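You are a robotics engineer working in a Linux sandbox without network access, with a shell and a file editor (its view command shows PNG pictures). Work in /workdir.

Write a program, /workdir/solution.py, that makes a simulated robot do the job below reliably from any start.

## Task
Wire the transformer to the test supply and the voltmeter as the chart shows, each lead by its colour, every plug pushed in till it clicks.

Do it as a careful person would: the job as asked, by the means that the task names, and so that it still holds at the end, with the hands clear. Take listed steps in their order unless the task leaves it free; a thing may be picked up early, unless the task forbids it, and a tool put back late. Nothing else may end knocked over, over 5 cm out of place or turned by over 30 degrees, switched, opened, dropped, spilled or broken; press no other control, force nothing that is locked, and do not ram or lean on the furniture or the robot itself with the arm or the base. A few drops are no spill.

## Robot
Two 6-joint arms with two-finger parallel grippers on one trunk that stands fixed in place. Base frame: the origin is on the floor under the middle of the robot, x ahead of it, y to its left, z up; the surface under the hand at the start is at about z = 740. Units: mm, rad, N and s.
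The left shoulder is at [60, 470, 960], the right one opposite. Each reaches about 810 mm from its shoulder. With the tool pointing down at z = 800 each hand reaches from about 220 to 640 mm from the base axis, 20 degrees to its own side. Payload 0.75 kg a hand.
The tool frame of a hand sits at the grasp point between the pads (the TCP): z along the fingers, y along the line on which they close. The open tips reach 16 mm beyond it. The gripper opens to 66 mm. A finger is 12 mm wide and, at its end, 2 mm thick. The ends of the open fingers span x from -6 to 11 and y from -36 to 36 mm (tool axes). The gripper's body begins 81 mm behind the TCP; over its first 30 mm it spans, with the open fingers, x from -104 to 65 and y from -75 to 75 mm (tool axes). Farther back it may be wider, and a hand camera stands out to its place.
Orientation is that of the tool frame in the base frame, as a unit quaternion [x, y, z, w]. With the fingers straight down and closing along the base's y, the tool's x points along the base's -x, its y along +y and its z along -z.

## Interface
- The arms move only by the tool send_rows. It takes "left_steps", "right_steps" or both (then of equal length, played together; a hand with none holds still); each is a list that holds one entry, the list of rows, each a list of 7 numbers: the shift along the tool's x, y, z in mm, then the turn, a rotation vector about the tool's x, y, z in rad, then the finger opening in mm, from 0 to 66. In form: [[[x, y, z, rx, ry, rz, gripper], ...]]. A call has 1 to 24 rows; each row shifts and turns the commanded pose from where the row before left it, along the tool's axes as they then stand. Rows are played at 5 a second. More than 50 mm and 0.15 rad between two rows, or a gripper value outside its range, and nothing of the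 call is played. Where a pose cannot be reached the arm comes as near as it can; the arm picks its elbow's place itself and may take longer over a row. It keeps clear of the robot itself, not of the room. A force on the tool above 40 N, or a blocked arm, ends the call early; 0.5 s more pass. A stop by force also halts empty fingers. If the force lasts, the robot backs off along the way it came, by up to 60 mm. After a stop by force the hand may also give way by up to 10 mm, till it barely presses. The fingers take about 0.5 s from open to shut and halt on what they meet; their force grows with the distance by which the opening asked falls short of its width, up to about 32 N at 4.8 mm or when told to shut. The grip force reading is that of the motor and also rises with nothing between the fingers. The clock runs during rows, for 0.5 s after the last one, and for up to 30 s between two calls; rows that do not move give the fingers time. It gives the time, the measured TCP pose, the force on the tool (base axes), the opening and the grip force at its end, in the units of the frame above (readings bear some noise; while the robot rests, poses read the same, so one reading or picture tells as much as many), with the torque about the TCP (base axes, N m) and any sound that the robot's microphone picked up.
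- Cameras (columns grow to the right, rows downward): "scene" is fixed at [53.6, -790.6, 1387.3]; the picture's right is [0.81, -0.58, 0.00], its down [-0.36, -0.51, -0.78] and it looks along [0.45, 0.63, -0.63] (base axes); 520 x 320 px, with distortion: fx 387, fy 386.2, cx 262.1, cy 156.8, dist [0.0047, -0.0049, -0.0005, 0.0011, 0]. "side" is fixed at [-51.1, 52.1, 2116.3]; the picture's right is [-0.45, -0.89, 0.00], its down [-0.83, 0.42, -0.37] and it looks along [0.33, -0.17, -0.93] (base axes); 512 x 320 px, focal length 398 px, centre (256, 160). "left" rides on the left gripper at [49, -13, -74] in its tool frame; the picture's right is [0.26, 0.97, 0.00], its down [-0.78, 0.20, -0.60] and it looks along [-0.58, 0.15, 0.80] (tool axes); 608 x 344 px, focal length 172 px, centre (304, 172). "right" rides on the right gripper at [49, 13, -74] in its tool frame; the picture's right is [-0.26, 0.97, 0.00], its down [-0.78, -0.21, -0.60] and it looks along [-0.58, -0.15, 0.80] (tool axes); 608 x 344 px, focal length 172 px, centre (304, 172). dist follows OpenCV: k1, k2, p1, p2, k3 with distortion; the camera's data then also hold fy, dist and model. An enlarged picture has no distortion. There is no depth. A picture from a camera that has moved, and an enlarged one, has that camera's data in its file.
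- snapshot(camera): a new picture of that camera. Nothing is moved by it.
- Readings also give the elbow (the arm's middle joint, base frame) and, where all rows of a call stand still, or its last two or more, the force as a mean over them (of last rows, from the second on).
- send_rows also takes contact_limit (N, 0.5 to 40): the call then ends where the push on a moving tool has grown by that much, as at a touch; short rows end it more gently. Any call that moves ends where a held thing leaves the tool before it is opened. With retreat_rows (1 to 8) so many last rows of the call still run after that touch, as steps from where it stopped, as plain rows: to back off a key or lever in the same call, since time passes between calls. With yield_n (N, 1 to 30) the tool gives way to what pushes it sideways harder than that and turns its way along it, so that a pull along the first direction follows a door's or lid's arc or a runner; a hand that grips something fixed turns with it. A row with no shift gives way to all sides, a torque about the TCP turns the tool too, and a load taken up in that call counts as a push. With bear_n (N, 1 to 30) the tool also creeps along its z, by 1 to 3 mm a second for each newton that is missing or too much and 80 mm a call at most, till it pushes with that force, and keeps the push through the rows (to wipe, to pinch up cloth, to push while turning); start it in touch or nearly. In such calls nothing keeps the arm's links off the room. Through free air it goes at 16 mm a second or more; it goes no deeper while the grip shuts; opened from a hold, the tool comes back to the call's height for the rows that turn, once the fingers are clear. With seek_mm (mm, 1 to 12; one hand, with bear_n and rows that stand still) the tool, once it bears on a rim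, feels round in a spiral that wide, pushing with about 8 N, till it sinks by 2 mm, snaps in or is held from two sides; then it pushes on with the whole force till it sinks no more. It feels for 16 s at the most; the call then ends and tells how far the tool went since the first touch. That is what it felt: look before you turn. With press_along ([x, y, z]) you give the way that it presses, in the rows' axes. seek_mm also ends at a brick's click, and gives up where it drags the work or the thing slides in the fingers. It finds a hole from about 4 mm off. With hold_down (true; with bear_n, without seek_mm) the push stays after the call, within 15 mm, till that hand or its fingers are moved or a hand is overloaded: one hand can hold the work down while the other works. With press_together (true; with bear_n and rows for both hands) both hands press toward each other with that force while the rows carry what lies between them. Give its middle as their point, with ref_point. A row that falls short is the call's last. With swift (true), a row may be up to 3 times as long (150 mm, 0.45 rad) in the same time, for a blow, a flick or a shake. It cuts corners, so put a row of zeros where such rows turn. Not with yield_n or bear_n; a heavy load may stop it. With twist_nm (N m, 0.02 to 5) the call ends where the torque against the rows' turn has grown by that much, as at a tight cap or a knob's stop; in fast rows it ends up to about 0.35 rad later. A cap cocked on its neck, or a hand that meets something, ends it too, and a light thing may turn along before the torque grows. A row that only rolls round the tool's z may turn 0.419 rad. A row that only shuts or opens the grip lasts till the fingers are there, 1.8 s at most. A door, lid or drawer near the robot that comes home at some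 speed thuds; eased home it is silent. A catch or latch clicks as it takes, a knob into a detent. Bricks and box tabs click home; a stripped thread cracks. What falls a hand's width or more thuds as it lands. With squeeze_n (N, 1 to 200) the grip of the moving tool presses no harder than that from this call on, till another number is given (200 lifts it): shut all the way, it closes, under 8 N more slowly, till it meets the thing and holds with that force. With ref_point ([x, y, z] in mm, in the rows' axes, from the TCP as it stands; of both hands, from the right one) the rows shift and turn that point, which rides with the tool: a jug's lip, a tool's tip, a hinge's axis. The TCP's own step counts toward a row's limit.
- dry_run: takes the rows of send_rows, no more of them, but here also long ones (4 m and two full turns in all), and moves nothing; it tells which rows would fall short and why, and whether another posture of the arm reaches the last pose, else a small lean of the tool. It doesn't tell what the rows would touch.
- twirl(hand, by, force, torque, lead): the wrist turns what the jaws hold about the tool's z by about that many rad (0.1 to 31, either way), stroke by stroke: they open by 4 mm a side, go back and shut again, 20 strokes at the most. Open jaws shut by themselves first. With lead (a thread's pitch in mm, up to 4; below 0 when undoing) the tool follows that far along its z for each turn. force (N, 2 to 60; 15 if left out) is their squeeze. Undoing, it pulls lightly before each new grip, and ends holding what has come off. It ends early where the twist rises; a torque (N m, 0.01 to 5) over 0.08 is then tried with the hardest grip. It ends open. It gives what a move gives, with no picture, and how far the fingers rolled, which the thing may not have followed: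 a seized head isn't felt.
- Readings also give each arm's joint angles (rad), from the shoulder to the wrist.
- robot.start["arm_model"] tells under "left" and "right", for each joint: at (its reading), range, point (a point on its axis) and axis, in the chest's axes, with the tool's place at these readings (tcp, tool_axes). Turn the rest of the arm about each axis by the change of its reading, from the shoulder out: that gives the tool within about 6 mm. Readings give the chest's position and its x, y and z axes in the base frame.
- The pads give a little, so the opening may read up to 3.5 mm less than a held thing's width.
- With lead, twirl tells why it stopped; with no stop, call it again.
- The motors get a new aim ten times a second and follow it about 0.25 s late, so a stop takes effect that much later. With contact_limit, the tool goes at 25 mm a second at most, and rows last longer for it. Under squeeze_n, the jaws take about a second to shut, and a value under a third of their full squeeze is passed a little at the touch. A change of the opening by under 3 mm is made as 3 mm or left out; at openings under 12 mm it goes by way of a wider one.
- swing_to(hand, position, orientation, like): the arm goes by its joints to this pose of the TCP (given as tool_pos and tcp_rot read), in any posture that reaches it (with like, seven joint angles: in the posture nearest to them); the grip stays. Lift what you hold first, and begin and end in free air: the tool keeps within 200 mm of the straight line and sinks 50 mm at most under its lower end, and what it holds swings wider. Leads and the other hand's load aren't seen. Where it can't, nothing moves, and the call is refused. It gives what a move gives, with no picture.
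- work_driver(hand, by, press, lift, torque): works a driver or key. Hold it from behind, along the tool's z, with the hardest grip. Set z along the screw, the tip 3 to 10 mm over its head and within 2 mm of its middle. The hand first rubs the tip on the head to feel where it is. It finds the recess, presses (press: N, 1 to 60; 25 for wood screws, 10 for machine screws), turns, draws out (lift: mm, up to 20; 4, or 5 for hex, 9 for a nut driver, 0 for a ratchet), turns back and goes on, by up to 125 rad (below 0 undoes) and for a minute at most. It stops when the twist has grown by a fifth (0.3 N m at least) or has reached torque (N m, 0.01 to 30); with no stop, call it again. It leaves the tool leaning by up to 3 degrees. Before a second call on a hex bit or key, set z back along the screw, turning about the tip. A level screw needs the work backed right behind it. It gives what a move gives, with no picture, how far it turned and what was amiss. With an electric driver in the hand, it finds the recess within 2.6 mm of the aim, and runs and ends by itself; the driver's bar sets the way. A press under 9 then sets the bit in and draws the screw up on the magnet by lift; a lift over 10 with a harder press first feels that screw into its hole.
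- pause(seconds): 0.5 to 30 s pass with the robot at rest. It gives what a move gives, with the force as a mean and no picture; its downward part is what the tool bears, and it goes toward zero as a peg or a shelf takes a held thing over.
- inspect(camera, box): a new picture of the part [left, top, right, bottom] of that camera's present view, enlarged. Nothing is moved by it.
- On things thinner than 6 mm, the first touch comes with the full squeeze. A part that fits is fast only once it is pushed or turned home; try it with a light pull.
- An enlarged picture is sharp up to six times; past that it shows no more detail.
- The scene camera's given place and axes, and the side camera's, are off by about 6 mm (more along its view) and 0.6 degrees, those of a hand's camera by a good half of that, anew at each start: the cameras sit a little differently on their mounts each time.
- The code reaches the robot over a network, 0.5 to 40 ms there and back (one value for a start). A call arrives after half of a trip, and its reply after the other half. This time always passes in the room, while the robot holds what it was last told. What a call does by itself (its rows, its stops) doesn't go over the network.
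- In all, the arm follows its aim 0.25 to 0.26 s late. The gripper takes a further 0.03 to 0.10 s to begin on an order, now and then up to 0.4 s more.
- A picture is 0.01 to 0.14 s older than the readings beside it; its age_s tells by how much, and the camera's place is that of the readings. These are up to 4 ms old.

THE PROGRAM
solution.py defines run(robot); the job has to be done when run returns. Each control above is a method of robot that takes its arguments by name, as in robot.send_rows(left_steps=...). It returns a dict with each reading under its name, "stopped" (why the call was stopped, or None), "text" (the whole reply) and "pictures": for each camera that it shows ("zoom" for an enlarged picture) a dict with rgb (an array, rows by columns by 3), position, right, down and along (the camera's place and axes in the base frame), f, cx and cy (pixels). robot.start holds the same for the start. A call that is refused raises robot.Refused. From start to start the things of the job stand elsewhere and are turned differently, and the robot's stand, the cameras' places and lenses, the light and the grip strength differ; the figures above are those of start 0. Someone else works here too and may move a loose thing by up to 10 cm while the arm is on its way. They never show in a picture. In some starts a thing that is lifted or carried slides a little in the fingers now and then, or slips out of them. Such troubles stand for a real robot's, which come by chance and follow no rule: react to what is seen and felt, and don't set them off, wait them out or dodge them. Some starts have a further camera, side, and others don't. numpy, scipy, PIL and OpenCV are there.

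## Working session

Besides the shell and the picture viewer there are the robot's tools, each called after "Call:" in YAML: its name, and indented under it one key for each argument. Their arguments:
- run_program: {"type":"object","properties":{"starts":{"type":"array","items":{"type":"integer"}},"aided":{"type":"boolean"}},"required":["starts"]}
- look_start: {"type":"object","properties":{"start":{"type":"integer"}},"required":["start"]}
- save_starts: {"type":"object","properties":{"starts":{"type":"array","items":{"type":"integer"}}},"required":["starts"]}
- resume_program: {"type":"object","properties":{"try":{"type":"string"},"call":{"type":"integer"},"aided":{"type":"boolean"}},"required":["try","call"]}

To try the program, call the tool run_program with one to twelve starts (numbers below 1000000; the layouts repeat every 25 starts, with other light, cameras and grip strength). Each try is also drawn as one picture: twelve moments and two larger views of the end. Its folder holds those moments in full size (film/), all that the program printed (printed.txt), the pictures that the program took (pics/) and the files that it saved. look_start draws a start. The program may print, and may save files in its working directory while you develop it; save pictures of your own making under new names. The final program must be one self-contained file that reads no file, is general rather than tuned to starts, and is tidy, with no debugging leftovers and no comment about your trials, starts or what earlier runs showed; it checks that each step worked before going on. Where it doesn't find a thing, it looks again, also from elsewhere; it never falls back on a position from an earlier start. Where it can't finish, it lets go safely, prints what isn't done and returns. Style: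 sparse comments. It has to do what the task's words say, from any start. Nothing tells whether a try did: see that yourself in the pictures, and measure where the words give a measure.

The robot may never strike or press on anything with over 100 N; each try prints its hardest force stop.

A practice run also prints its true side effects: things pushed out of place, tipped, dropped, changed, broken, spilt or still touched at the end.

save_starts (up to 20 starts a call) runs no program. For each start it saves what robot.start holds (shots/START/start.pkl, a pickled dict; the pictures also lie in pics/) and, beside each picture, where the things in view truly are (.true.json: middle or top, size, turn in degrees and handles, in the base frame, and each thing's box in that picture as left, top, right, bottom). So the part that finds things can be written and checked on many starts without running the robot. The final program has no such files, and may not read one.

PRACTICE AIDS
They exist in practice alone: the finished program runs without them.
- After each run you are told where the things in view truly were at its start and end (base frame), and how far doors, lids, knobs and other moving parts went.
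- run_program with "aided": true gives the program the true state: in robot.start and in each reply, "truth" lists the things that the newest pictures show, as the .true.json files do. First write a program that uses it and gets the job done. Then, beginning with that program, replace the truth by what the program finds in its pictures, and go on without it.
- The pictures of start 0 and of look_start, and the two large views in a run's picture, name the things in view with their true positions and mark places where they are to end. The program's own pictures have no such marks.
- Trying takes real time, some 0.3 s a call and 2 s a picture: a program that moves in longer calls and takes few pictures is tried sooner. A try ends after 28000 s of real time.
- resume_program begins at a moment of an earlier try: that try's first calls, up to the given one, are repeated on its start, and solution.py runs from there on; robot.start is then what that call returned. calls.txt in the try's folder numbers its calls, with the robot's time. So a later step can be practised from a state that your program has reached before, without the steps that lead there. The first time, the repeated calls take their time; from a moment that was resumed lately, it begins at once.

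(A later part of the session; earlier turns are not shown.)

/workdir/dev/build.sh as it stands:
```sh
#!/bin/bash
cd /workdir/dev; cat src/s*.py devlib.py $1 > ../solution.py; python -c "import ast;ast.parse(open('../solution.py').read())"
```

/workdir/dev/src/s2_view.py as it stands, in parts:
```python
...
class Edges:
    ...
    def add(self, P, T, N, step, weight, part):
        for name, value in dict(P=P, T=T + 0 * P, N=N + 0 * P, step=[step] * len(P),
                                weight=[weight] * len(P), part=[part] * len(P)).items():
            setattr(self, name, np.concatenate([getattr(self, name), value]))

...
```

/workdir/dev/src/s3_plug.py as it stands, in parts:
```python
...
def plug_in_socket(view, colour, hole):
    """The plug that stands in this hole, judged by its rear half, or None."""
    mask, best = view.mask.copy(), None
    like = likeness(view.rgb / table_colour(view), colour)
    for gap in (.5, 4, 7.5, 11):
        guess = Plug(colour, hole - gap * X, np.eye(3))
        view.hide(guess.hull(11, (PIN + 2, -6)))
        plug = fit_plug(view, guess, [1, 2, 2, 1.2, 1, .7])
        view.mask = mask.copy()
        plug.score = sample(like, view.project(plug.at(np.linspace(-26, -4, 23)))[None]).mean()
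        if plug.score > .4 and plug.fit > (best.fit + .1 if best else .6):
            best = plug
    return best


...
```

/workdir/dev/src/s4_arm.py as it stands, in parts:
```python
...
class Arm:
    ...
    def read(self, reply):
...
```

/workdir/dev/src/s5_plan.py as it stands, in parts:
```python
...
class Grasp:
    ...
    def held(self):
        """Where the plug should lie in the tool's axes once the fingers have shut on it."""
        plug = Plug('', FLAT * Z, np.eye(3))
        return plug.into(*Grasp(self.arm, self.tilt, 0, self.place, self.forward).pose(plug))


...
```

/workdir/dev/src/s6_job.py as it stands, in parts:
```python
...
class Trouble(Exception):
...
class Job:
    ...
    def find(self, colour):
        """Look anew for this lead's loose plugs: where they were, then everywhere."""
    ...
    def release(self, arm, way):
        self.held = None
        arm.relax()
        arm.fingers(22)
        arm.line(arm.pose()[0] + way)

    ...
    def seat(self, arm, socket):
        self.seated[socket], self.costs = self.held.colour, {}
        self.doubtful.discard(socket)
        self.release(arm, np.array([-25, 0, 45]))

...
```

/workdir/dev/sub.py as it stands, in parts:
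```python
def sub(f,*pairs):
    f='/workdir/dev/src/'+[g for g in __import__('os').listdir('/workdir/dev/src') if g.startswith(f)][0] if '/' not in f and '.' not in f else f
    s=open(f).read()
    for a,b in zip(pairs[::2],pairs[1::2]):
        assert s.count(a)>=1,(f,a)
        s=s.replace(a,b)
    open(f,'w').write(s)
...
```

```bash
cd /workdir/dev; sed -n 1,330p src/s6_job.py
```

```text
# ---------------------------------------------------------------- the job

PARK = np.array([-.47, -.55, 2.33, .22, 1.11, 2.43])
# Places (x, y, z) and turns (tilt, yaw, roll) from which the left hand sights the instruments
SIGHTS = (((-180, 120, 260), (45, 0, 0)), ((-170, 60, 200), (45, -25, -10)), ((-160, 220, 170), (45, 15, 15)),
          ((-120, 120, 130), (40, 20, -15)), ((-90, 200, 90), (35, 0, 10)), ((-90, 90, 90), (35, 0, -10)))
TRIES = 9
PLUG_GAP = 10.5, 13.


class Trouble(Exception):
    pass


class Job:
    def __init__(self, robot):
        self.robot = robot
        self.arms = [Arm(robot, side) for side in ('left', 'right')]
        self.active, self.held = None, None
        self.seated = {}
        self.loose = {colour: [] for colour in CHART}
        self.doubtful = set()
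        self.tries = dict.fromkeys(CHART, 0)
        self.costs = {}

    def open_sockets(self, colour):
        return [socket for socket in CHART[colour] if socket not in self.seated]

    def boxes(self):
        plugs = [socket_point(socket) + [[-42, -7, -7], [0, 7, 7]] for socket in self.seated]
        return np.array([*INSTRUMENTS, *plugs])

    # moving about

    def other(self, arm):
        return self.arms[arm is self.arms[0]]

    def room(self, arm, q):
        room = clearance(arm, q, max(arm.gap, arm.grip), self.boxes())
        if self.held and arm is self.active:
            room = min(room, box_distance(self.held.out_of(*arm.pose(q)).at(np.array([PIN, 0])), self.boxes()) - 7)
        return room

    def travel(self, arm, q):
        """Bring the arm to this posture through free air."""
        for _ in range(3):
            p0, p1 = arm.pose()[0], arm.pose(q)[0]
            need, best = min(15, self.room(arm, arm.q), self.room(arm, q)) - 1, None
            for up, back in ((0, 0), (1, 0), (30, 0), (30, 30), (70, 20), (70, 70), (130, 30), (130, -40)):
                via = [np.r_[(p0 + u * (p1 - p0))[:2], max(p0[2], p1[2]) + up] - back * X for u in (.15, .85)]
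                path = arm.path(q, via if up else [])
                room = min(self.room(arm, step) for step in path)
                if best is None or room > best[0]:
                    best = room, path
                if room >= need:
                    break
            arm.follow(best[1], 20 if self.held and arm is self.active else 30)
            if room < need or abs(arm.q - q).max() > .06: print('  go room %.0f' % best[0], q, ((arm.q - q) * 1000).round())  # DEV
            self.check_grip(arm)
            if abs(arm.q - q).max() < .08:
                return
        if self.held and arm is self.active:
            raise Trouble(f'the {arm.side} arm cannot get there')
        arm.swing(q)

    def park(self, arm):
        q = PARK * [arm.sign, 1, 1, arm.sign, 1, arm.sign]
        if abs(arm.q - q).max() > .15:
            self.travel(arm, q)

    def go(self, arm, q):
        self.park(self.other(arm))
        self.active = arm
        self.travel(arm, q)

    def check_grip(self, arm):
        if self.held and arm is self.active and arm.gap < PLUG_GAP[0] - 2:
            self.held = None
            raise Trouble('the plug slipped out of the fingers')

    # seeing

    def calibrate(self, arm):
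        mirror = np.array([1, arm.sign, 1])
        for k, (place, turn) in enumerate(SIGHTS):
            q = posture(arm, place * mirror, hand_axes(*np.multiply(turn, [1, arm.sign, arm.sign])))
            if q is None or self.room(arm, q) < 10 or (k > 1 and not arm.sightings):
                continue
            self.go(arm, q)
            view = arm.look()
            if not arm.mount_info.any():
                arm.check_fingers(view)
            if arm.sight_panels(view):
                arm.sight_panels(arm.look(np.array([0, np.clip(arm.pose()[0][1], -200, 200), SOCKET_Z]), 300))
        print(arm.side, len(arm.sightings), np.degrees(arm.cal[:6]), arm.cal[6:9], np.degrees(arm.cal[9:12]), arm.cal[12:])  # DEV
        if len(arm.sightings) < 4:
            raise Trouble(f'the {arm.side} camera does not find the instruments')

    def viewpoint(self, arm, point):
        """A posture that looks down on this part of the table."""
        options = []
        for back, height, tilt, yaw in itertools.product((50, 15, -25), (130, 170), (30, 12), (0, -25)):
            p = np.array([min(point[0] - back, -90), point[1], height])
            q = posture(arm, p, hand_axes(tilt, arm.sign * yaw))
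            if q is not None and clearance(arm, q, 66, self.boxes()) > 15:
                options.append((strain(q) + (50 - back) / 60 + height / 80 - tilt / 60 - yaw / 60, q))
        return min(options, key=lambda o: o[0], default=(np.inf, None))

    def scan(self, point, colours, arm=None):
        """Look down on a point and note the plugs of these colours that lie round it."""
        options = [(*self.viewpoint(a, point), a) for a in ([arm] if arm else self.arms)]
        cost, q, arm = min(options, key=lambda o: o[0] + 1.5 * (o[2] is not self.active))
        if q is None:
            return
        arm.grip = 66.
        self.go(arm, q)
        view = arm.look()
        for socket in self.seated:
            view.hide(Plug('', socket_point(socket), np.eye(3)).hull(9))
        for low, high in INSTRUMENTS[:4]:
            view.hide(box_points(*zip(low, high), 500))
        self.robot.note('scan', t=view.t, R=view.R, mask=view.mask, colours=colours)  # DEV
        rgb, detail = top_view(view)
        for colour in colours:
            known, wanted = self.loose[colour], len(self.open_sockets(colour))
            for guess in lying_plugs(rgb, detail > .4, colour)[:3]:
                if len(known) == wanted or any(norm(p.at(-15) - guess.at(-15)) < 20 for p in known):
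                    continue
                plug = self.examine(arm, guess, [4, 3, 8, 4, 4, 1.5])
                if plug and all(norm(p.at(-15) - plug.at(-15)) > 11 for p in known):
                    known.append(plug)

    def examine(self, arm, guess, sigma):
        """A lying plug's pose from an enlarged picture, or None if it isn't there."""
        middle = guess.at(-10)
        view = arm.look(middle, np.clip(21000 / norm(arm.camera()[0] - middle), 100, 220))
        self.robot.note('plug', t=view.t, R=view.R, mask=view.mask, colour=guess.colour, p=guess.p, A=guess.A, sigma=sigma)  # DEV
        plug = fit_plug(view, guess, sigma)
        print('  see', guess.colour, '%.2f' % guess.score, plug.at(-13).round(1), round(plug.yaw), '%.2f %.2f' % (plug.score, plug.fit), self.robot.error(plug))  # DEV
        return plug if plug.plausible() else None

    def find(self, colour):
        """Look anew for this lead's loose plugs: where they were, then everywhere."""
        wanted = len(self.open_sockets(colour))
        places = [plug.at(-15) for plug in self.loose[colour]]
        near = np.mean([p[1] for p in places] or [SOCKETS[s][1] for s in CHART[colour]])
        grid = sorted(itertools.product((-90, -200), (-360, -220, -80, 60, 200, 340)), key=lambda p: abs(p[1] - near))
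        self.loose[colour] = []
        for point in places + grid:
            self.scan(point, [colour])
            if len(self.loose[colour]) == wanted:
                return
        if not self.loose[colour]:
            raise Trouble(f'no loose {colour} plug is to be seen')

    def look_at_held(self, arm, view, sigma):
        """Refit the held plug in a picture of either hand's camera. Returns whether it fits."""
        p, R = arm.pose()
        now = self.held.out_of(p, R)
        for side in (-1, 1):
            view.hide(p + finger(FINGER_TIP, 15, side) @ R.T)
        self.robot.note('plug', t=view.t, R=view.R, mask=view.mask, colour=now.colour, p=now.p, A=now.A, sigma=sigma)  # DEV
        plug = fit_plug(view, now, sigma)
        if plug.fit < .7:
            plug = max(plug, fit_plug(view, now, np.multiply(sigma, 2.5)), key=lambda f: f.fit)
        h = plug.into(*arm.pose()); print('  held', h.at(PIN).round(1), 'ax %.1f %.1f' % (np.degrees(np.arctan2(h.axis[2], h.axis[0])), np.degrees(h.axis[1])), '%.2f %.2f' % (plug.score, plug.fit), self.robot.error(plug), len(self.robot.log) - 1)  # DEV
        fits = plug.fit > .5 or plug.plausible()
        if fits:
            self.held = plug.into(p, R)
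        return fits

    def sight_past(self, arm, view, sockets=()):
        """Lay the view onto the instruments' fronts, leaving out what stands before them."""
        mask = view.mask.copy()
        for socket in (*self.seated, *sockets):
            view.hide(Plug('', socket_point(socket), np.eye(3)).hull(8))
        if self.held:
            p, R = self.active.pose()
            view.hide(self.held.out_of(p, R).hull(9))
            if arm is not self.active:
                view.hide(p + hand_points(20)[len(HAND_BODY):] @ R.T)
                view.hide(p + HAND_BODY @ R.T)
        t0 = view.t  # DEV
        found = arm.sight_panels(view)
        print('  sight', arm.side, found, int(view.fit[0]), int(view.fit[1]), (view.t - t0).round(1))  # DEV
        view.mask = mask
        return found

    def from_above(self, arm, sigma, hole=None):
        """The holding hand's own camera tells how the plug lies sideways."""
        middle = self.held.out_of(*arm.pose()).at(-9)
        view = arm.look(middle, 170) if hole is None else arm.look(.6 * middle + .4 * hole, 280)
        if hole is not None:
            self.sight_past(arm, view)
        view.mask = view.open
        return self.look_at_held(arm, view, sigma)

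    def from_beside(self, arm, hole, sigma):
        """The other hand's camera tells the plug's height and slope."""
        other = self.other(arm)
        view = other.look(.5 * (self.held.out_of(*arm.pose()).at(-9) + hole), 140)
        self.sight_past(other, view)
        return self.look_at_held(arm, view, sigma)

    def standing(self, view, socket):
        """How far a plug stands off the panel at this socket, or None if there is none."""
        plug = plug_in_socket(view, WANTED[socket], socket_point(socket))
        self.robot.note('stand', t=view.t, R=view.R, mask=view.mask.copy(), socket=socket)  # DEV
        print('  stand', socket, plug and (plug.p - socket_point(socket)).round(1), plug and '%.2f %.2f' % (plug.score, plug.fit), plug and self.robot.error(plug), len(self.robot.log))  # DEV
        return plug and -plug.p[0]

    def survey(self, sockets, arms=None):
        """Look down on neighbouring sockets. Returns how far each one's plug stands off."""
        middle, gaps = np.mean([socket_point(s) for s in sockets], 0), dict.fromkeys(sockets)
        options = [(*self.viewpoint(arm, middle - [25, 0, 0]), arm) for arm in arms or self.arms]
        for _, q, arm in sorted(options, key=lambda o: o[0] + 1.5 * (o[2] is not self.active)):
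            if q is not None and None in gaps.values():
                arm.grip = 66.
                self.go(arm, q)
                view = arm.look(middle - 18 * X, 170)
                self.sight_past(arm, view, sockets)
                for socket in sockets:
                    if gaps[socket] is None:
                        gaps[socket] = self.standing(view, socket)
        return gaps

    def watch(self, arm, hole):
        """Bring the other hand's camera beside this socket."""
        other, boxes, options = self.other(arm), self.boxes(), []
        p, R = arm.pose()
        hand = p + HAND_BODY @ R.T
        boxes = np.r_[boxes, [[hand.min(0) - 20, hand.max(0) + [35, 20, 20]]]]
        f, c = other.lens
        for (aside, height), tilt, yaw, roll in itertools.product(
                ((190, 95), (230, 110), (280, 125)), (50, 35), (15, 35, 55), (0, 15, 30)):
            R = hand_axes(tilt, -other.sign * yaw, -other.sign * roll)
            eye = hole + [-75, other.sign * aside, height]
            d = (hole - 25 * X - eye) @ R @ other.mount[1]
            off = abs(f * d[:2] / d[2] - [0, -35]) / (c - [75, 75])
            q = posture(other, eye - R @ other.mount[0], R) if d[2] > 0 and off.max() < 1 else None
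            if q is not None and clearance(other, q, 66, boxes) > 14:
                hidden = other.hidden(q, hole - np.outer((0, 20, 40, 60), X))
                options.append((strain(q) + aside / 60 + off.max() + .6 * hidden, len(options), q))
        if not options:
            raise Trouble('the other hand cannot look on')
        other.grip = 66.
        self.travel(other, min(options)[2])

    # planning

    def insertion_cost(self, grasp, socket):
        key = grasp.arm.side, grasp.tilt, grasp.place, socket
        if key not in self.costs:
            ways = insertions(grasp.arm, grasp.held(), socket, self.boxes(), 7)
            self.costs[key] = ways[0][0] if ways else np.inf
        return self.costs[key]

    def direct(self, plug, socket):
        """The cost and the grasp for taking this plug straight to the socket."""
        best, boxes = (np.inf, None), self.boxes()
        for arm, tilt, skew in itertools.product(self.arms, (30, 25, 35, 20), (0, -8, 8, -16, 16, -24, 24)):
            grasp = Grasp(arm, tilt, skew)
            cost = grasp.cost + .04 * abs(tilt - 30) + self.insertion_cost(grasp, socket)
            if cost < best[0]:
                way = stroke(arm, *grasp.pose(plug), HOVER * Z, OPEN, boxes, 4)
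                if way and cost + way[2] < best[0]:
                    best = cost + way[2], grasp
        return best

    def choose(self, colour):
        """The plug to take next, its socket, and the grasp if it can go there directly."""
        options = []
        for plug, socket in itertools.product(self.loose[colour], self.open_sockets(colour)):
            cost, grasp = self.direct(plug, socket)
            cost = min(cost, 8) + abs(plug.p[1] - SOCKETS[socket][1]) / 200
            for other, last in itertools.product(self.loose[colour], self.open_sockets(colour)):
                if other is not plug and last != socket:
                    apart = other.at(-BODY) - socket_point(socket) + 40 * X
                    turn = np.radians(np.clip(apart[1] * .45, -70, 70) - other.yaw)
                    after = other.moved(np.array([0, 0, turn, 0, 0, 0]))
                    crossed = apart[1] * (other.p[1] - plug.p[1]) < 0
                    cost += .7 * min(self.direct(after, last)[0], 8) + max(0, norm(apart) - 200) / 15 + 3 * crossed
            options.append((cost, plug, socket, grasp))
        return min(options, key=lambda o: o[0])[1:]

    def next_lead(self, colours):
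        """A lead that is begun, else the one whose cord will least cover other plugs."""
        for colour in colours:
            if len(self.open_sockets(colour)) == 1:
                return colour

        def covers(a, b):
            y0, y1 = (SOCKETS[s][1] for s in CHART[a])
            u = np.linspace(0, np.pi, 30)
            cord = np.c_[-40 - np.sqrt(21000 - .25 * (y1 - y0) ** 2) * np.sin(u) ** .6,
                         y0 + (y1 - y0) * (1 - np.cos(u)) / 2]
            return sum(ramp(norm(cord - plug.at(-18)[:2]).min(), 55, 20) for plug in self.loose[b])

        table = {(a, b): covers(a, b) for a, b in itertools.permutations(colours, 2)}
        return min(itertools.permutations(colours),
                   key=lambda order: sum(table[pair] for pair in itertools.combinations(order, 2)))[0]

    # handling

    def pick(self, plug, grasp):
        arm = grasp.arm
        for _ in range(3):
            way = stroke(arm, *grasp.pose(plug), HOVER * Z, OPEN, self.boxes(), 1, grasp.forward)
            if not way:
                raise Trouble(f'the {plug.colour} plug is out of reach')
            arm.grip = 50.
            self.go(arm, way[0])
            seen = self.examine(arm, plug, [4, 3, 8, 4, 4, 1])
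            if not seen:
                raise Trouble(f'the {plug.colour} plug is not where it was')
            shift, plug = norm(seen.at(PIN) - plug.at(PIN)) + norm(seen.at(-BODY) - plug.at(-BODY)), seen
            if shift < 20:
                break
        p, R = grasp.pose(plug)
        arm.grip = OPEN
        for height in (20, 8, 2, 0):
            arm.line(p + height * Z, R, 10)
        print('  down', (arm.pose()[0] - p).round(1), arm.force)  # DEV
        arm.fingers(0)
        if not PLUG_GAP[0] < arm.gap < PLUG_GAP[1]:
            raise Trouble(f'the fingers shut to {arm.gap:.1f} mm, not on the {plug.colour} plug')
        self.held = grasp.held()
        self.held.colour = plug.colour
```

```bash
cd /workdir/dev; sed -n 330,620p src/s6_job.py; cat devlib.py; cat s.sh
```

```text
        self.held.colour = plug.colour
        now = self.held.out_of(*arm.pose())
        self.held = Plug(plug.colour, np.r_[now.p[:2], FLAT], rz(np.radians(now.yaw))).into(*arm.pose())
        if not self.from_above(arm, [3, .3, 2, 3, .7, .3]):
            self.held = None
            raise Trouble(f'what the fingers hold does not look like the {plug.colour} plug')
        arm.line(arm.pose()[0] + 55 * Z)
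        self.check_grip(arm)

    def release(self, arm, way):
        self.held = None
        arm.relax()
        arm.fingers(22)
        arm.line(arm.pose()[0] + way)

    def put_down(self, arm, spot):
        p, R = holding(self.held, spot.p, spot.A)
        p[2] = max(p[2] + .5, 1 - (finger(FINGER_TIP[:4], arm.gap, 1) @ R[2]).min())
        q = posture(arm, p + HOVER * Z, R, self.held.axis[0] > 0)
        if q is not None:
            self.go(arm, q)
            for height in (15, 4, 0):
                arm.line(p + height * Z, R, 10)
        self.loose[spot.colour].append(spot)
        self.release(arm, 60 * Z)

    def aim_at(self, arm, socket):
        """The plug's axes for going into the socket, and the posture at the stand-off."""
        ways = insertions(arm, self.held, socket, self.boxes(), 1)
        if not ways:
            raise Trouble(f'the plug, as it is held, cannot be brought to {socket}')
        return rx(ways[0][1]), ways[0][2]

    def present(self, arm, socket):
        """Carry the plug before its socket, with the other hand looking on."""
        hole = socket_point(socket)
        A, q = self.aim_at(arm, socket)
        above = arm.nearest(*holding(self.held, hole - 62 * X + 16 * Z, A), q)
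        self.go(arm, above if above is not None and self.room(arm, above) > 0 else q)
        self.from_above(arm, [2, 4, .8, 3, .3, 1])
        arm.line(*holding(self.held, hole - 46 * X, A))
        self.check_grip(arm)
        self.watch(arm, hole)

    def line_up(self, arm, socket):
        """Bring the pin's tip just before the hole. Returns the plug's axes."""
        hole = socket_point(socket)
        for _ in range(3):
            seen = self.from_beside(arm, hole, [2, 8, .5, 2.5, .3, 2])
            if not (self.from_above(arm, [2, .2, .8, .3, .8, .15], hole) and seen):
                raise Trouble('the plug does not lie in the fingers as it should')
            A, _ = self.aim_at(arm, socket)
            start = -self.held.out_of(*arm.pose()).at(PIN)[0]
            for gap in (24, 15, 8):
                if gap < start or gap == 15:
                    arm.line(*holding(self.held, hole - (PIN + gap) * X, A), 8)
                    self.check_grip(arm)
            self.from_beside(arm, hole, [1, 3, .3, 1, .1, 1])
            for gap in (5, 3, 2, 1, 1):
                arm.line(*holding(self.held, hole - (PIN + gap) * X, A), 8)
                self.check_grip(arm)
                now = self.held.out_of(*arm.pose())
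                miss = now.at(PIN) - hole
                if gap <= 3: print('  near', miss.round(1), np.degrees(now.axis[1:]).round(1))  # DEV
                if gap <= 3 and norm(miss[1:]) < .8 or miss[0] > -1:
                    break
            if norm(miss[1:]) < 1.4 and norm(now.axis[1:]) < .04:
                break
            arm.line(arm.pose()[0] - 22 * X, speed=8)
        return A

    def push(self, arm, hole, A):
        """Push the plug straight in, harder where it halts, till it clicks or will go no farther.

        For the last stretch the elbow stands, since its friction would trip the force stop.
        """
        self.robot.check(self, 'push', arm, hole, A)  # DEV
        trim, joints, force, last = np.zeros(6), np.ones(6), 0., None
        weight = np.array([1, 1, 1, 10, 100, 150])
        arm.clicked, dip, ease, asked = False, 0., 0., 0.
        for k in range(70):
            p, R = arm.pose()
            now = self.held.out_of(p, R)
            tip = now.at(PIN) - hole
            inside = tip[0] > 2.5
            halt = 0 if last is None else ramp(tip[0] - last, 1., .2)
            force, last = force + 1.5 * halt, tip[0]
            if arm.clicked or force > (36 if inside else 14) or tip[0] > PIN + 4:
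                break
            if tip[0] > 7.5 or norm(arm.force) > 29:
                joints[2] = 0
                ease = np.clip(ease + (.003 if norm(arm.force) > 29 else -.0005), .003, .02)
            guide = now.at(-20 if inside else PIN)
            J = arm.jacobian(arm.q)
            J[:3] += np.cross(J[3:].T, guide - p).T
            M = J * weight[:, None] * joints
            solve = np.linalg.solve(M.T @ M + 30 * np.eye(6), M.T * weight)
            error = np.r_[hole + .3 * Z - guide, rotvec(A @ now.A.T)] * [0, not inside, 1, joints[2], 1, 1]
            trim = (trim + .25 * error) * [0, not inside, 0, joints[2], 1, 1]
            step = solve @ (error + [1.2 - .5 * halt, 0, 0, 0, 0, 0])
            step[1] -= .5 * halt * solve[1, 0]
            load = force * X + inside * halt * 4 * np.sin(k * np.pi / 2) * Y
            aim = (arm.q + arm.sag + step + PLAY * np.clip(step / 8e-4, -1, 1) + np.clip(solve @ trim, -.012, .012)
                   + load @ J[:3] / STIFFNESS)
            if k:
                moved = arm.q[1] - shoulder
                dip += np.clip(asked - moved, -.005, .005) + .002 * np.clip(asked / 8e-4, -1, 1) * (abs(moved) < 3e-4)
            aim[1:3] += dip, ease
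            asked, shoulder = step[1], arm.q[1]
            played = arm.play(arm.spaced([aim]))
            self.check_grip(arm)
            self.robot.note('push', q=arm.q, aim=arm.aim, tip=self.held.out_of(*arm.pose()).at(PIN) - hole, force=force, F=arm.force, J=J, axis=self.held.out_of(*arm.pose()).axis, E=self.robot.error(self.held.out_of(*arm.pose())))  # DEV
            self.trace.append('%.0f:%.1f,%.1f,%.1f,%.0f' % (force, *(self.held.out_of(*arm.pose()).at(PIN) - hole), norm(arm.force)))  # DEV
            if not played:
                break
        print('  push', arm.clicked, arm.force, len(self.robot.log), ' '.join(self.trace), self.robot.error(self.held.out_of(*arm.pose()))); self.trace = []  # DEV
        arm.relax()
        return arm.clicked

    def seat(self, arm, socket):
        self.seated[socket], self.costs = self.held.colour, {}
        self.doubtful.discard(socket)
        self.release(arm, np.array([-25, 0, 45]))

    def insert(self, arm, socket):
        hole = socket_point(socket)
        self.trace = []  # DEV
        self.present(arm, socket)
        for _ in range(3):
            self.robot.check(self, 'insert', arm, socket)  # DEV
            A = self.line_up(arm, socket)
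            self.doubtful.add(socket)
            if self.push(arm, hole, A):
                return self.seat(arm, socket)
            depth = self.held.out_of(*arm.pose()).at(PIN)[0]
            seen = self.from_beside(arm, hole, [1, 10, .5, 2, .2, 2])
            now = self.held.out_of(*arm.pose())
            if depth > 4 and seen and norm(now.at(-now.p[0]) - hole) < 2.5:
                self.release(arm, np.array([-25, 0, 45]))
                break
            arm.line(arm.pose()[0] - (25 + depth) * X, speed=8)
            self.check_grip(arm)
        raise Trouble(f'the plug did not click into {socket}')

    def press_home(self, socket, gap):
        """Take a fresh grip on a plug that stands part way in its socket, and push it in."""
        hole, colour = socket_point(socket), WANTED[socket]
        grasps = [Grasp(arm, tilt) for arm in self.arms for tilt in (30, 25, 35)]
        grasp = min(grasps, key=lambda g: self.insertion_cost(g, socket) + .04 * abs(g.tilt - 30))
        arm, held = grasp.arm, grasp.held()
        ways = insertions(arm, held, socket, self.boxes(), 1)
        if not ways:
            raise Trouble(f'{socket} is out of reach')
        A = rx(ways[0][1])
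        p, R = holding(held, hole - gap * X, A)
        back = unit(R[:, 2] + .3 * X)
        q = arm.nearest(p - 45 * back, R, ways[0][2])
        arm.grip = 50.
        self.go(arm, q)
        view = arm.look(hole - 18 * X, 260)
        self.sight_past(arm, view, [socket])
        gap = self.standing(view, socket)
        if gap is None:
            raise Trouble(f'no plug is to be seen in {socket}')
        p, R = holding(held, hole - gap * X, A)
        arm.grip = 22.
        for away in (25, 10, 3, 0):
            arm.line(p - away * back, R, 10)
        arm.fingers(0)
        if not PLUG_GAP[0] < arm.gap < PLUG_GAP[1] + 1:
            raise Trouble(f'the fingers shut to {arm.gap:.1f} mm, not on the {colour} plug')
        self.held = Plug(colour, hole - gap * X - .5 * Z, A).into(*arm.pose())
        if self.push(arm, hole, A):
            return self.seat(arm, socket)
        self.release(arm, np.array([-25, 0, 45]))
        raise Trouble(f'the plug did not click into {socket}')

    def relocate(self, plug, socket):
        """Lay the plug where it can be taken for its socket."""
        boxes, options = self.boxes(), []
        others = [p.at(s) for plugs in self.loose.values() for p in plugs if p is not plug for s in (10, -15, -50)]
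        partner = ([socket_point(s) - 40 * X for s in CHART[plug.colour] if s in self.seated]
                   + [p.at(-40) for p in self.loose[plug.colour] if p is not plug])
        grasps = [Grasp(arm, tilt, skew, -18, forward) for arm, tilt, skew, forward in itertools.product(
            self.arms, (15, 25, 5), (0, -20, 20), (True, False))]
        grasps = [(g, stroke(g.arm, *g.pose(plug), HOVER * Z, OPEN, boxes, 4, g.forward)) for g in grasps]
        grasps = sorted([(way[2] + g.cost + 1.5 * (not g.forward), k, g) for k, (g, way) in enumerate(grasps) if way])
        spots = []
        for x, y in itertools.product((-50, -75, -100), np.arange(-340, 341, 20)):
            spot = Plug(plug.colour, np.array([x, y, FLAT]), np.eye(3))
            crowd = sum(ramp(norm(p - spot.at(-18)), 55, 25) for p in others)
            far = sum(max(0, norm(p - spot.at(-40)) - 130) / 25 + ramp(norm(p - spot.at(-40)), 60, 30) * 3 for p in partner)
            spots.append((3 * crowd + far + norm(spot.p - plug.p) / 150, len(spots), spot))
        for cost, _, spot in sorted(spots)[:40]:
            if options and cost > min(options)[0]:
                break
            cost += max(self.direct(spot.moved(np.array([0, 0, turn, 0, 0, 0])), socket)[0] for turn in (-.4, .4))
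            for price, _, grasp in grasps if cost < np.inf else []:
                way = stroke(grasp.arm, *holding(grasp.held(), spot.p, spot.A), HOVER * Z, OPEN, boxes, 4, grasp.forward)
                if way:
                    options.append((cost + price + way[2], len(options), spot, grasp))
        if not options:
            raise Trouble(f'the {plug.colour} plug cannot be brought within reach of {socket}')
        _, _, spot, grasp = min(options)
        print(' relocate', grasp.arm.side, grasp.tilt, grasp.skew, grasp.forward, spot.p)  # DEV
        self.pick(plug, grasp)
        self.loose[plug.colour].remove(plug)
        self.put_down(grasp.arm, spot)

    def step(self, colour):
        self.robot.check(self, 'step', colour); self.trace = []  # DEV
        for socket in self.doubtful.intersection(CHART[colour]):
            gap = self.survey([socket])[socket]
            if gap is not None:
                return self.press_home(socket, gap)
            self.doubtful.discard(socket)
        self.find(colour)
        plug, socket, grasp = self.choose(colour)
        print(colour, plug.at(-13).round(), round(plug.yaw), '->', socket, grasp and (grasp.arm.side, grasp.tilt, grasp.skew), 't', self.active.reply['time'], len(self.robot.log))  # DEV
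        if grasp is None:
            return self.relocate(plug, socket)
        self.pick(plug, grasp)
        self.loose[colour].remove(plug)
        self.insert(grasp.arm, socket)

    def recover(self):
        """Lay down what is held and lift the open hand."""
        arm = self.active
        if self.held:
            now = self.held.out_of(*arm.pose())
            self.put_down(arm, Plug(now.colour, np.array([min(now.p[0], -70), now.p[1], FLAT]), rz(np.radians(now.yaw))))
        elif arm and arm.pose()[0][2] < 80:
            arm.fingers(max(OPEN, arm.grip))
            arm.line(arm.pose()[0] + 60 * Z)

    def verify(self):
        """Look at every seated plug, and reopen the sockets whose plug has come out."""
        for group in GROUPS:
            sockets = [socket for socket in group if socket in self.seated]
            for socket, gap in self.survey(sockets).items() if sockets else ():
                if gap is None or gap > 3:
                    print('REOPEN', socket, gap)  # DEV
                    del self.seated[socket]
                    self.doubtful.add(socket)

    def prepare(self):
        for arm in self.arms:
            arm.swing(PARK * [arm.sign, 1, 1, arm.sign, 1, arm.sign])
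        for arm in self.arms[::-1]:
            self.calibrate(arm)
            for y in (90, 280):
                self.scan((-100, arm.sign * y), list(CHART), arm)

    def wire(self):
        while True:
            colours = [c for c in CHART if self.open_sockets(c) and self.tries[c] < TRIES]
            if not colours:
                return
            colour = self.next_lead(colours)
            self.tries[colour] += 1
            try:
                self.step(colour)
            except (Trouble, self.robot.Refused) as trouble:
                print('TROUBLE', trouble, len(self.robot.log))  # DEV
                self.recover()

    def work(self):
        self.prepare()
        self.finish()

    def finish(self):
        for _ in range(3):
            self.wire()
            seated = len(self.seated)
            self.verify()
            if len(self.seated) == seated:
                break
        for arm in self.arms:
            self.park(arm)
        print('seated', len(self.seated), 'time', self.arms[0].reply['time'], self.arms[1].reply['time'])  # DEV
import pickle,time,io
np.set_printoptions(precision=2,suppress=True,linewidth=220)
class Logged:
    def __init__(s,robot):
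        s.robot=robot;s.start=robot.start;s.Refused=robot.Refused;s.log=[('start',{},dict(robot.start))];s.truth=robot.start.get('truth');s.calls=0;s.truth0=s.truth
    def __getattr__(s,name):
        def call(**kw):
            s.calls+=1;r=getattr(s.robot,name)(**kw);s.log.append((name,kw,dict(r)))
            if r.get('truth'): s.truth=r['truth']
            if r.get('stopped'): print('  STOP',len(s.log)-1,r['stopped'][:200])
            elif 'as far as' in r.get('text',''): print('  SHORT',len(s.log)-1,r['text'][:300])
            return r
        return call
    def error(s,plug):
        T=s.truth
        if not T: return ''
        tr=[t for t in (s.truth0 or [])+T if 'transf' in t['name']]
        c=[t for t in T if t['name']==plug.colour+' plug']
        if not tr or not c: return ''
        o=np.array(tr[-1]['centre'])+[-68,-3.5,0];o[2]=740
        t=min(c,key=lambda t:norm(np.array(t['centre'])-o-plug.at(-13)))
        return 'E%s y%.0f p%.0f/%.0f'%((plug.at(-13.2)-np.array(t['centre'])+o).round(1),np.degrees(wrap(np.radians(plug.yaw-t['yaw']-90))),np.degrees(np.arcsin(plug.axis[2])),90-t['tilt'])
    def note(s,kind,**kw): s.log.append((kind,kw,None))
    def check(s,job,name,*args): s.log.append(('check',dict(name=name,calls=s.calls,truth=s.truth0,state=freeze((job,args),s)),None))
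    def save(s): pickle.dump(s.log,open('log.pkl','wb'))
def freeze(obj,robot):
    class P(pickle.Pickler):
        def persistent_id(p,o):
            if o is robot: return 'robot'
            if isinstance(o,type) and o.__name__ in('Job','Arm','Plug','Grasp','Edges'): return o.__name__
    f=io.BytesIO();P(f).dump(obj);return f.getvalue()
def thaw(kw,robot):
    class U(pickle.Unpickler):
        def persistent_load(u,k): return robot if k=='robot' else globals()[k]
    robot.truth0=kw['truth'];robot.calls=kw['calls']
    return U(io.BytesIO(kw['state'])).load()
def run(robot):
    import traceback
    r=Logged(robot)
    try: main(r) if 'main' in globals() else Job(r).work()
    except Exception: print(traceback.format_exc()[-1500:])
    r.save();print('\n'*3000)
#!/bin/bash
# s.sh run...: compact story of a run
for r in "$@"; do echo "== $r"; python - $r <<'P'
import sys,re
for l in open(f'/workdir/runs/{sys.argv[1]}/printed.txt'):
    l=l.rstrip()
    if not l or re.match(r'  (see|near|held|down|sight|stand)',l) or re.match(r'(left|right) \d',l): continue
    m=re.match(r'  push (\w+) \[.*?\] (\d+) (.*) (E.*)?$',l) or re.match(r'  push (\w+) \[.*?\] (\d+) (.*)()$',l)
    if m:
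        t=m[3].split();F=[float(x.split(',')[-1]) for x in t]
        l=f'  push {m[1]} @{m[2]} n{len(t)} last {t[-1] if t else ""} maxF {max(F+[0]):.0f} {m[4] or ""}'
    l=re.sub(r' \(the readings.*','',l);l=re.sub(r' +',' ',l).replace("'",'')
    print(l[:170])
P
done
```

```bash
cd /workdir/dev; cat sub.py; python - <<'E'
from sub import *
sub('src/s3_plug.py','''        if plug.score > .4 and plug.fit > (best.fit + .1 if best else .6):
            best = plug
''','''        if plug.score > .5 and plug.fit > (best.fit + .15 if best else .35):
            best = plug
''')
sub('src/s6_job.py','''        self.doubtful = set()
''','''        self.doubtful, self.clicked = set(), set()
''')
sub('src/s6_job.py','''    def seat(self, arm, socket):
        self.seated[socket], self.costs = self.held.colour, {}
        self.doubtful.discard(socket)
        self.release(arm, np.array([-25, 0, 45]))
''','''    def seat(self, socket):
        self.seated.add(socket)
        self.clicked.add(socket)
        self.doubtful.discard(socket)
        self.costs = {}
        if self.held:
            self.release(self.active, np.array([-25, 0, 45]))
''')
s=open('src/s6_job.py').read()
s=s.replace('self.seat(arm, socket)','self.seat(socket)').replace("self.seated = {}","self.seated = set()").replace("del self.seated[socket]","self.seated.remove(socket)")
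s=s.replace("for socket in self.seated]","for socket in sorted(self.seated)]")
open('src/s6_job.py','w').write(s)
sub('src/s6_job.py','''            raise Trouble(f'no plug is to be seen in {socket}')
''','''            raise Trouble(f'no plug is to be seen in {socket}')
        if socket in self.clicked and gap < 2:
            return self.seat(socket)
''')
sub('src/s6_job.py','''            self.doubtful.discard(socket)
        self.find(colour)
''','''            self.doubtful.discard(socket)
            self.clicked.discard(socket)
        self.find(colour)
''')
sub('src/s6_job.py','''        if not self.loose[colour]:
            raise Trouble''','''        if not self.loose[colour]:
            self.tries[colour] += 2
            raise Trouble''')
E
./build.sh
```

```text
def sub(f,*pairs):
    f='/workdir/dev/src/'+[g for g in __import__('os').listdir('/workdir/dev/src') if g.startswith(f)][0] if '/' not in f and '.' not in f else f
    s=open(f).read()
    for a,b in zip(pairs[::2],pairs[1::2]):
        assert s.count(a)>=1,(f,a)
        s=s.replace(a,b)
    open(f,'w').write(s)
def between(f,a,b,new):
    f='/workdir/dev/src/'+[g for g in __import__('os').listdir('/workdir/dev/src') if g.startswith(f)][0]
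    s=open(f).read();i=s.index(a);j=s.index(b,i) if b else len(s)
    open(f,'w').write(s[:i]+new+s[j:])
```

Call:
run_program:
  starts: [4,10,24]
  aided: true

```text
start 4: the program ran to its end; ended at 874 s after 935 calls; force stops 2, the hardest at 40 N; side effects: none; picture: runs/023_start4/film.png
truly, at the start (base frame, mm): brown lead middle [300.0, 51.0, 743.0]; brown plug middle [391.0, 117.0, 746.0], turned -73.0 degrees; brown plug middle [412.0, 48.0, 746.0], turned -73.0 degrees; blue lead middle [344.0, 150.0, 743.0]; blue plug middle [427.0, 220.0, 746.0], turned -63.0 degrees; blue plug middle [460.0, 156.0, 746.0], turned -63.0 degrees; green lead middle [361.0, -61.0, 743.0]; green plug middle [471.0, -38.0, 746.0], turned -97.0 degrees; green plug middle [462.0, -110.0, 746.0], turned -97.0 degrees; black lead middle [342.0, -371.0, 743.0]; black plug middle [446.0, -329.0, 746.0], turned -87.0 degrees; black plug middle [450.0, -401.0, 746.0], turned -87.0 degrees; red lead middle [263.0, -102.0, 744.0]; red plug middle [372.0, -73.0, 747.0], turned -93.0 degrees; red plug middle [367.0, -144.0, 746.0], turned -93.0 degrees; rewound transformer middle [587.0, -50.0, 792.0], turned -90.0 degrees
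truly, at the end (base frame, mm): brown lead middle [457.0, 104.0, 769.0]; brown plug middle [506.0, 203.0, 788.0], turned -90.0 degrees; brown plug middle [505.0, -30.0, 788.0], turned -90.0 degrees; blue lead middle [458.0, 90.0, 774.0]; blue plug middle [507.0, 165.0, 788.0], turned -92.0 degrees; blue plug middle [507.0, 6.0, 788.0], turned -90.0 degrees; green lead middle [439.0, 87.0, 773.0]; green plug middle [506.0, 127.0, 788.0], turned -90.0 degrees; green plug middle [507.0, 42.0, 788.0], turned -90.0 degrees; black lead middle [421.0, -153.0, 776.0]; black plug middle [507.0, -235.0, 788.0], turned -91.0 degrees; black plug middle [508.0, -76.0, 788.0], turned -90.0 degrees; red lead middle [427.0, -31.0, 762.0]; red plug middle [504.0, -8.0, 747.0], turned -145.0 degrees; red plug middle [507.0, -147.0, 788.0], turned -91.0 degrees

start 10: the program ran to its end; ended at 644 s after 633 calls; force stops 0; side effects: none; picture: runs/023_start10/film.png
truly, at the start (base frame, mm): brown lead middle [273.0, 26.0, 743.0]; brown plug middle [384.0, 37.0, 746.0], turned -103.0 degrees; brown plug middle [368.0, -33.0, 746.0], turned -103.0 degrees; blue lead middle [342.0, 193.0, 743.0]; blue plug middle [439.0, 249.0, 746.0], turned -78.0 degrees; blue plug middle [454.0, 179.0, 746.0], turned -78.0 degrees; green lead middle [336.0, -15.0, 744.0]; green plug middle [447.0, -26.0, 746.0], turned -114.0 degrees; green plug middle [417.0, -92.0, 746.0], turned -115.0 degrees; black lead middle [269.0, -365.0, 743.0]; black plug middle [349.0, -281.0, 746.0], turned -61.0 degrees; black plug middle [378.0, -350.0, 746.0], turned -63.0 degrees; red lead middle [367.0, -260.0, 743.0]; red plug middle [474.0, -225.0, 746.0], turned -91.0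 degrees; red plug middle [473.0, -298.0, 746.0], turned -90.0 degrees; rewound transformer middle [587.0, -50.0, 792.0], turned -90.0 degrees
truly, at the end (base frame, mm): brown lead middle [419.0, 83.0, 773.0]; brown plug middle [507.0, 203.0, 788.0], turned -89.0 degrees; brown plug middle [507.0, -30.0, 788.0], turned -90.0 degrees; blue lead middle [428.0, 91.0, 770.0]; blue plug middle [506.0, 6.0, 788.0], turned -91.0 degrees; blue plug middle [507.0, 165.0, 788.0], turned -89.0 degrees; green lead middle [420.0, 93.0, 764.0]; green plug middle [506.0, 42.0, 788.0], turned -91.0 degrees; green plug middle [506.0, 127.0, 788.0], turned -89.0 degrees; black lead middle [425.0, -147.0, 772.0]; black plug middle [506.0, -235.0, 788.0], turned -91.0 degrees; black plug middle [506.0, -76.0, 788.0], turned -90.0 degrees; red lead middle [426.0, -217.0, 763.0]; red plug middle [507.0, -275.0, 788.0], turned -91.0 degrees; red plug middle [507.0, -148.0, 788.0], turned -90.0 degrees

start 24: the program ran to its end; ended at 2050 s after 2211 calls; force stops 3, the hardest at 40 N; side effects: none; picture: runs/023_start24/film.png
truly, at the start (base frame, mm): brown lead middle [327.0, 73.0, 743.0]; brown plug middle [417.0, 140.0, 746.0], turned -72.0 degrees; brown plug middle [439.0, 71.0, 746.0], turned -72.0 degrees; blue lead middle [394.0, 247.0, 743.0]; blue plug middle [479.0, 320.0, 746.0], turned -68.0 degrees; blue plug middle [506.0, 253.0, 746.0], turned -68.0 degrees; green lead middle [353.0, -70.0, 743.0]; green plug middle [437.0, 4.0, 746.0], turned -68.0 degrees; green plug middle [464.0, -62.0, 746.0], turned -68.0 degrees; black lead middle [330.0, -318.0, 743.0]; black plug middle [442.0, -313.0, 746.0], turned -107.0 degrees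; black plug middle [422.0, -382.0, 746.0], turned -107.0 degrees; red lead middle [312.0, -203.0, 743.0]; red plug middle [412.0, -151.0, 746.0], turned -81.0 degrees; red plug middle [423.0, -222.0, 746.0], turned -81.0 degrees; rewound transformer middle [587.0, -50.0, 792.0], turned -90.0 degrees
truly, at the end (base frame, mm): brown lead middle [441.0, 93.0, 764.0]; brown plug middle [507.0, 203.0, 788.0], turned -89.0 degrees; brown plug middle [520.0, -31.0, 788.0], turned -87.0 degrees; blue lead middle [412.0, 109.0, 764.0]; blue plug middle [450.0, 0.0, 746.0], turned -139.0 degrees; blue plug middle [507.0, 165.0, 788.0], turned -90.0 degrees; green lead middle [420.0, 101.0, 766.0]; green plug middle [513.0, 41.0, 788.0], turned -86.0 degrees; green plug middle [506.0, 127.0, 788.0], turned -90.0 degrees; black lead middle [426.0, -158.0, 776.0]; black plug middle [507.0, -235.0, 788.0], turned -91.0 degrees; black plug middle [518.0, -77.0, 787.0], turned -86.0 degrees; red lead middle [404.0, -123.0, 746.0]; red plug middle [495.0, -145.0, 746.0], turned -123.0 degrees; red plug middle [511.0, -150.0, 760.0], turned -90.0 degrees
```

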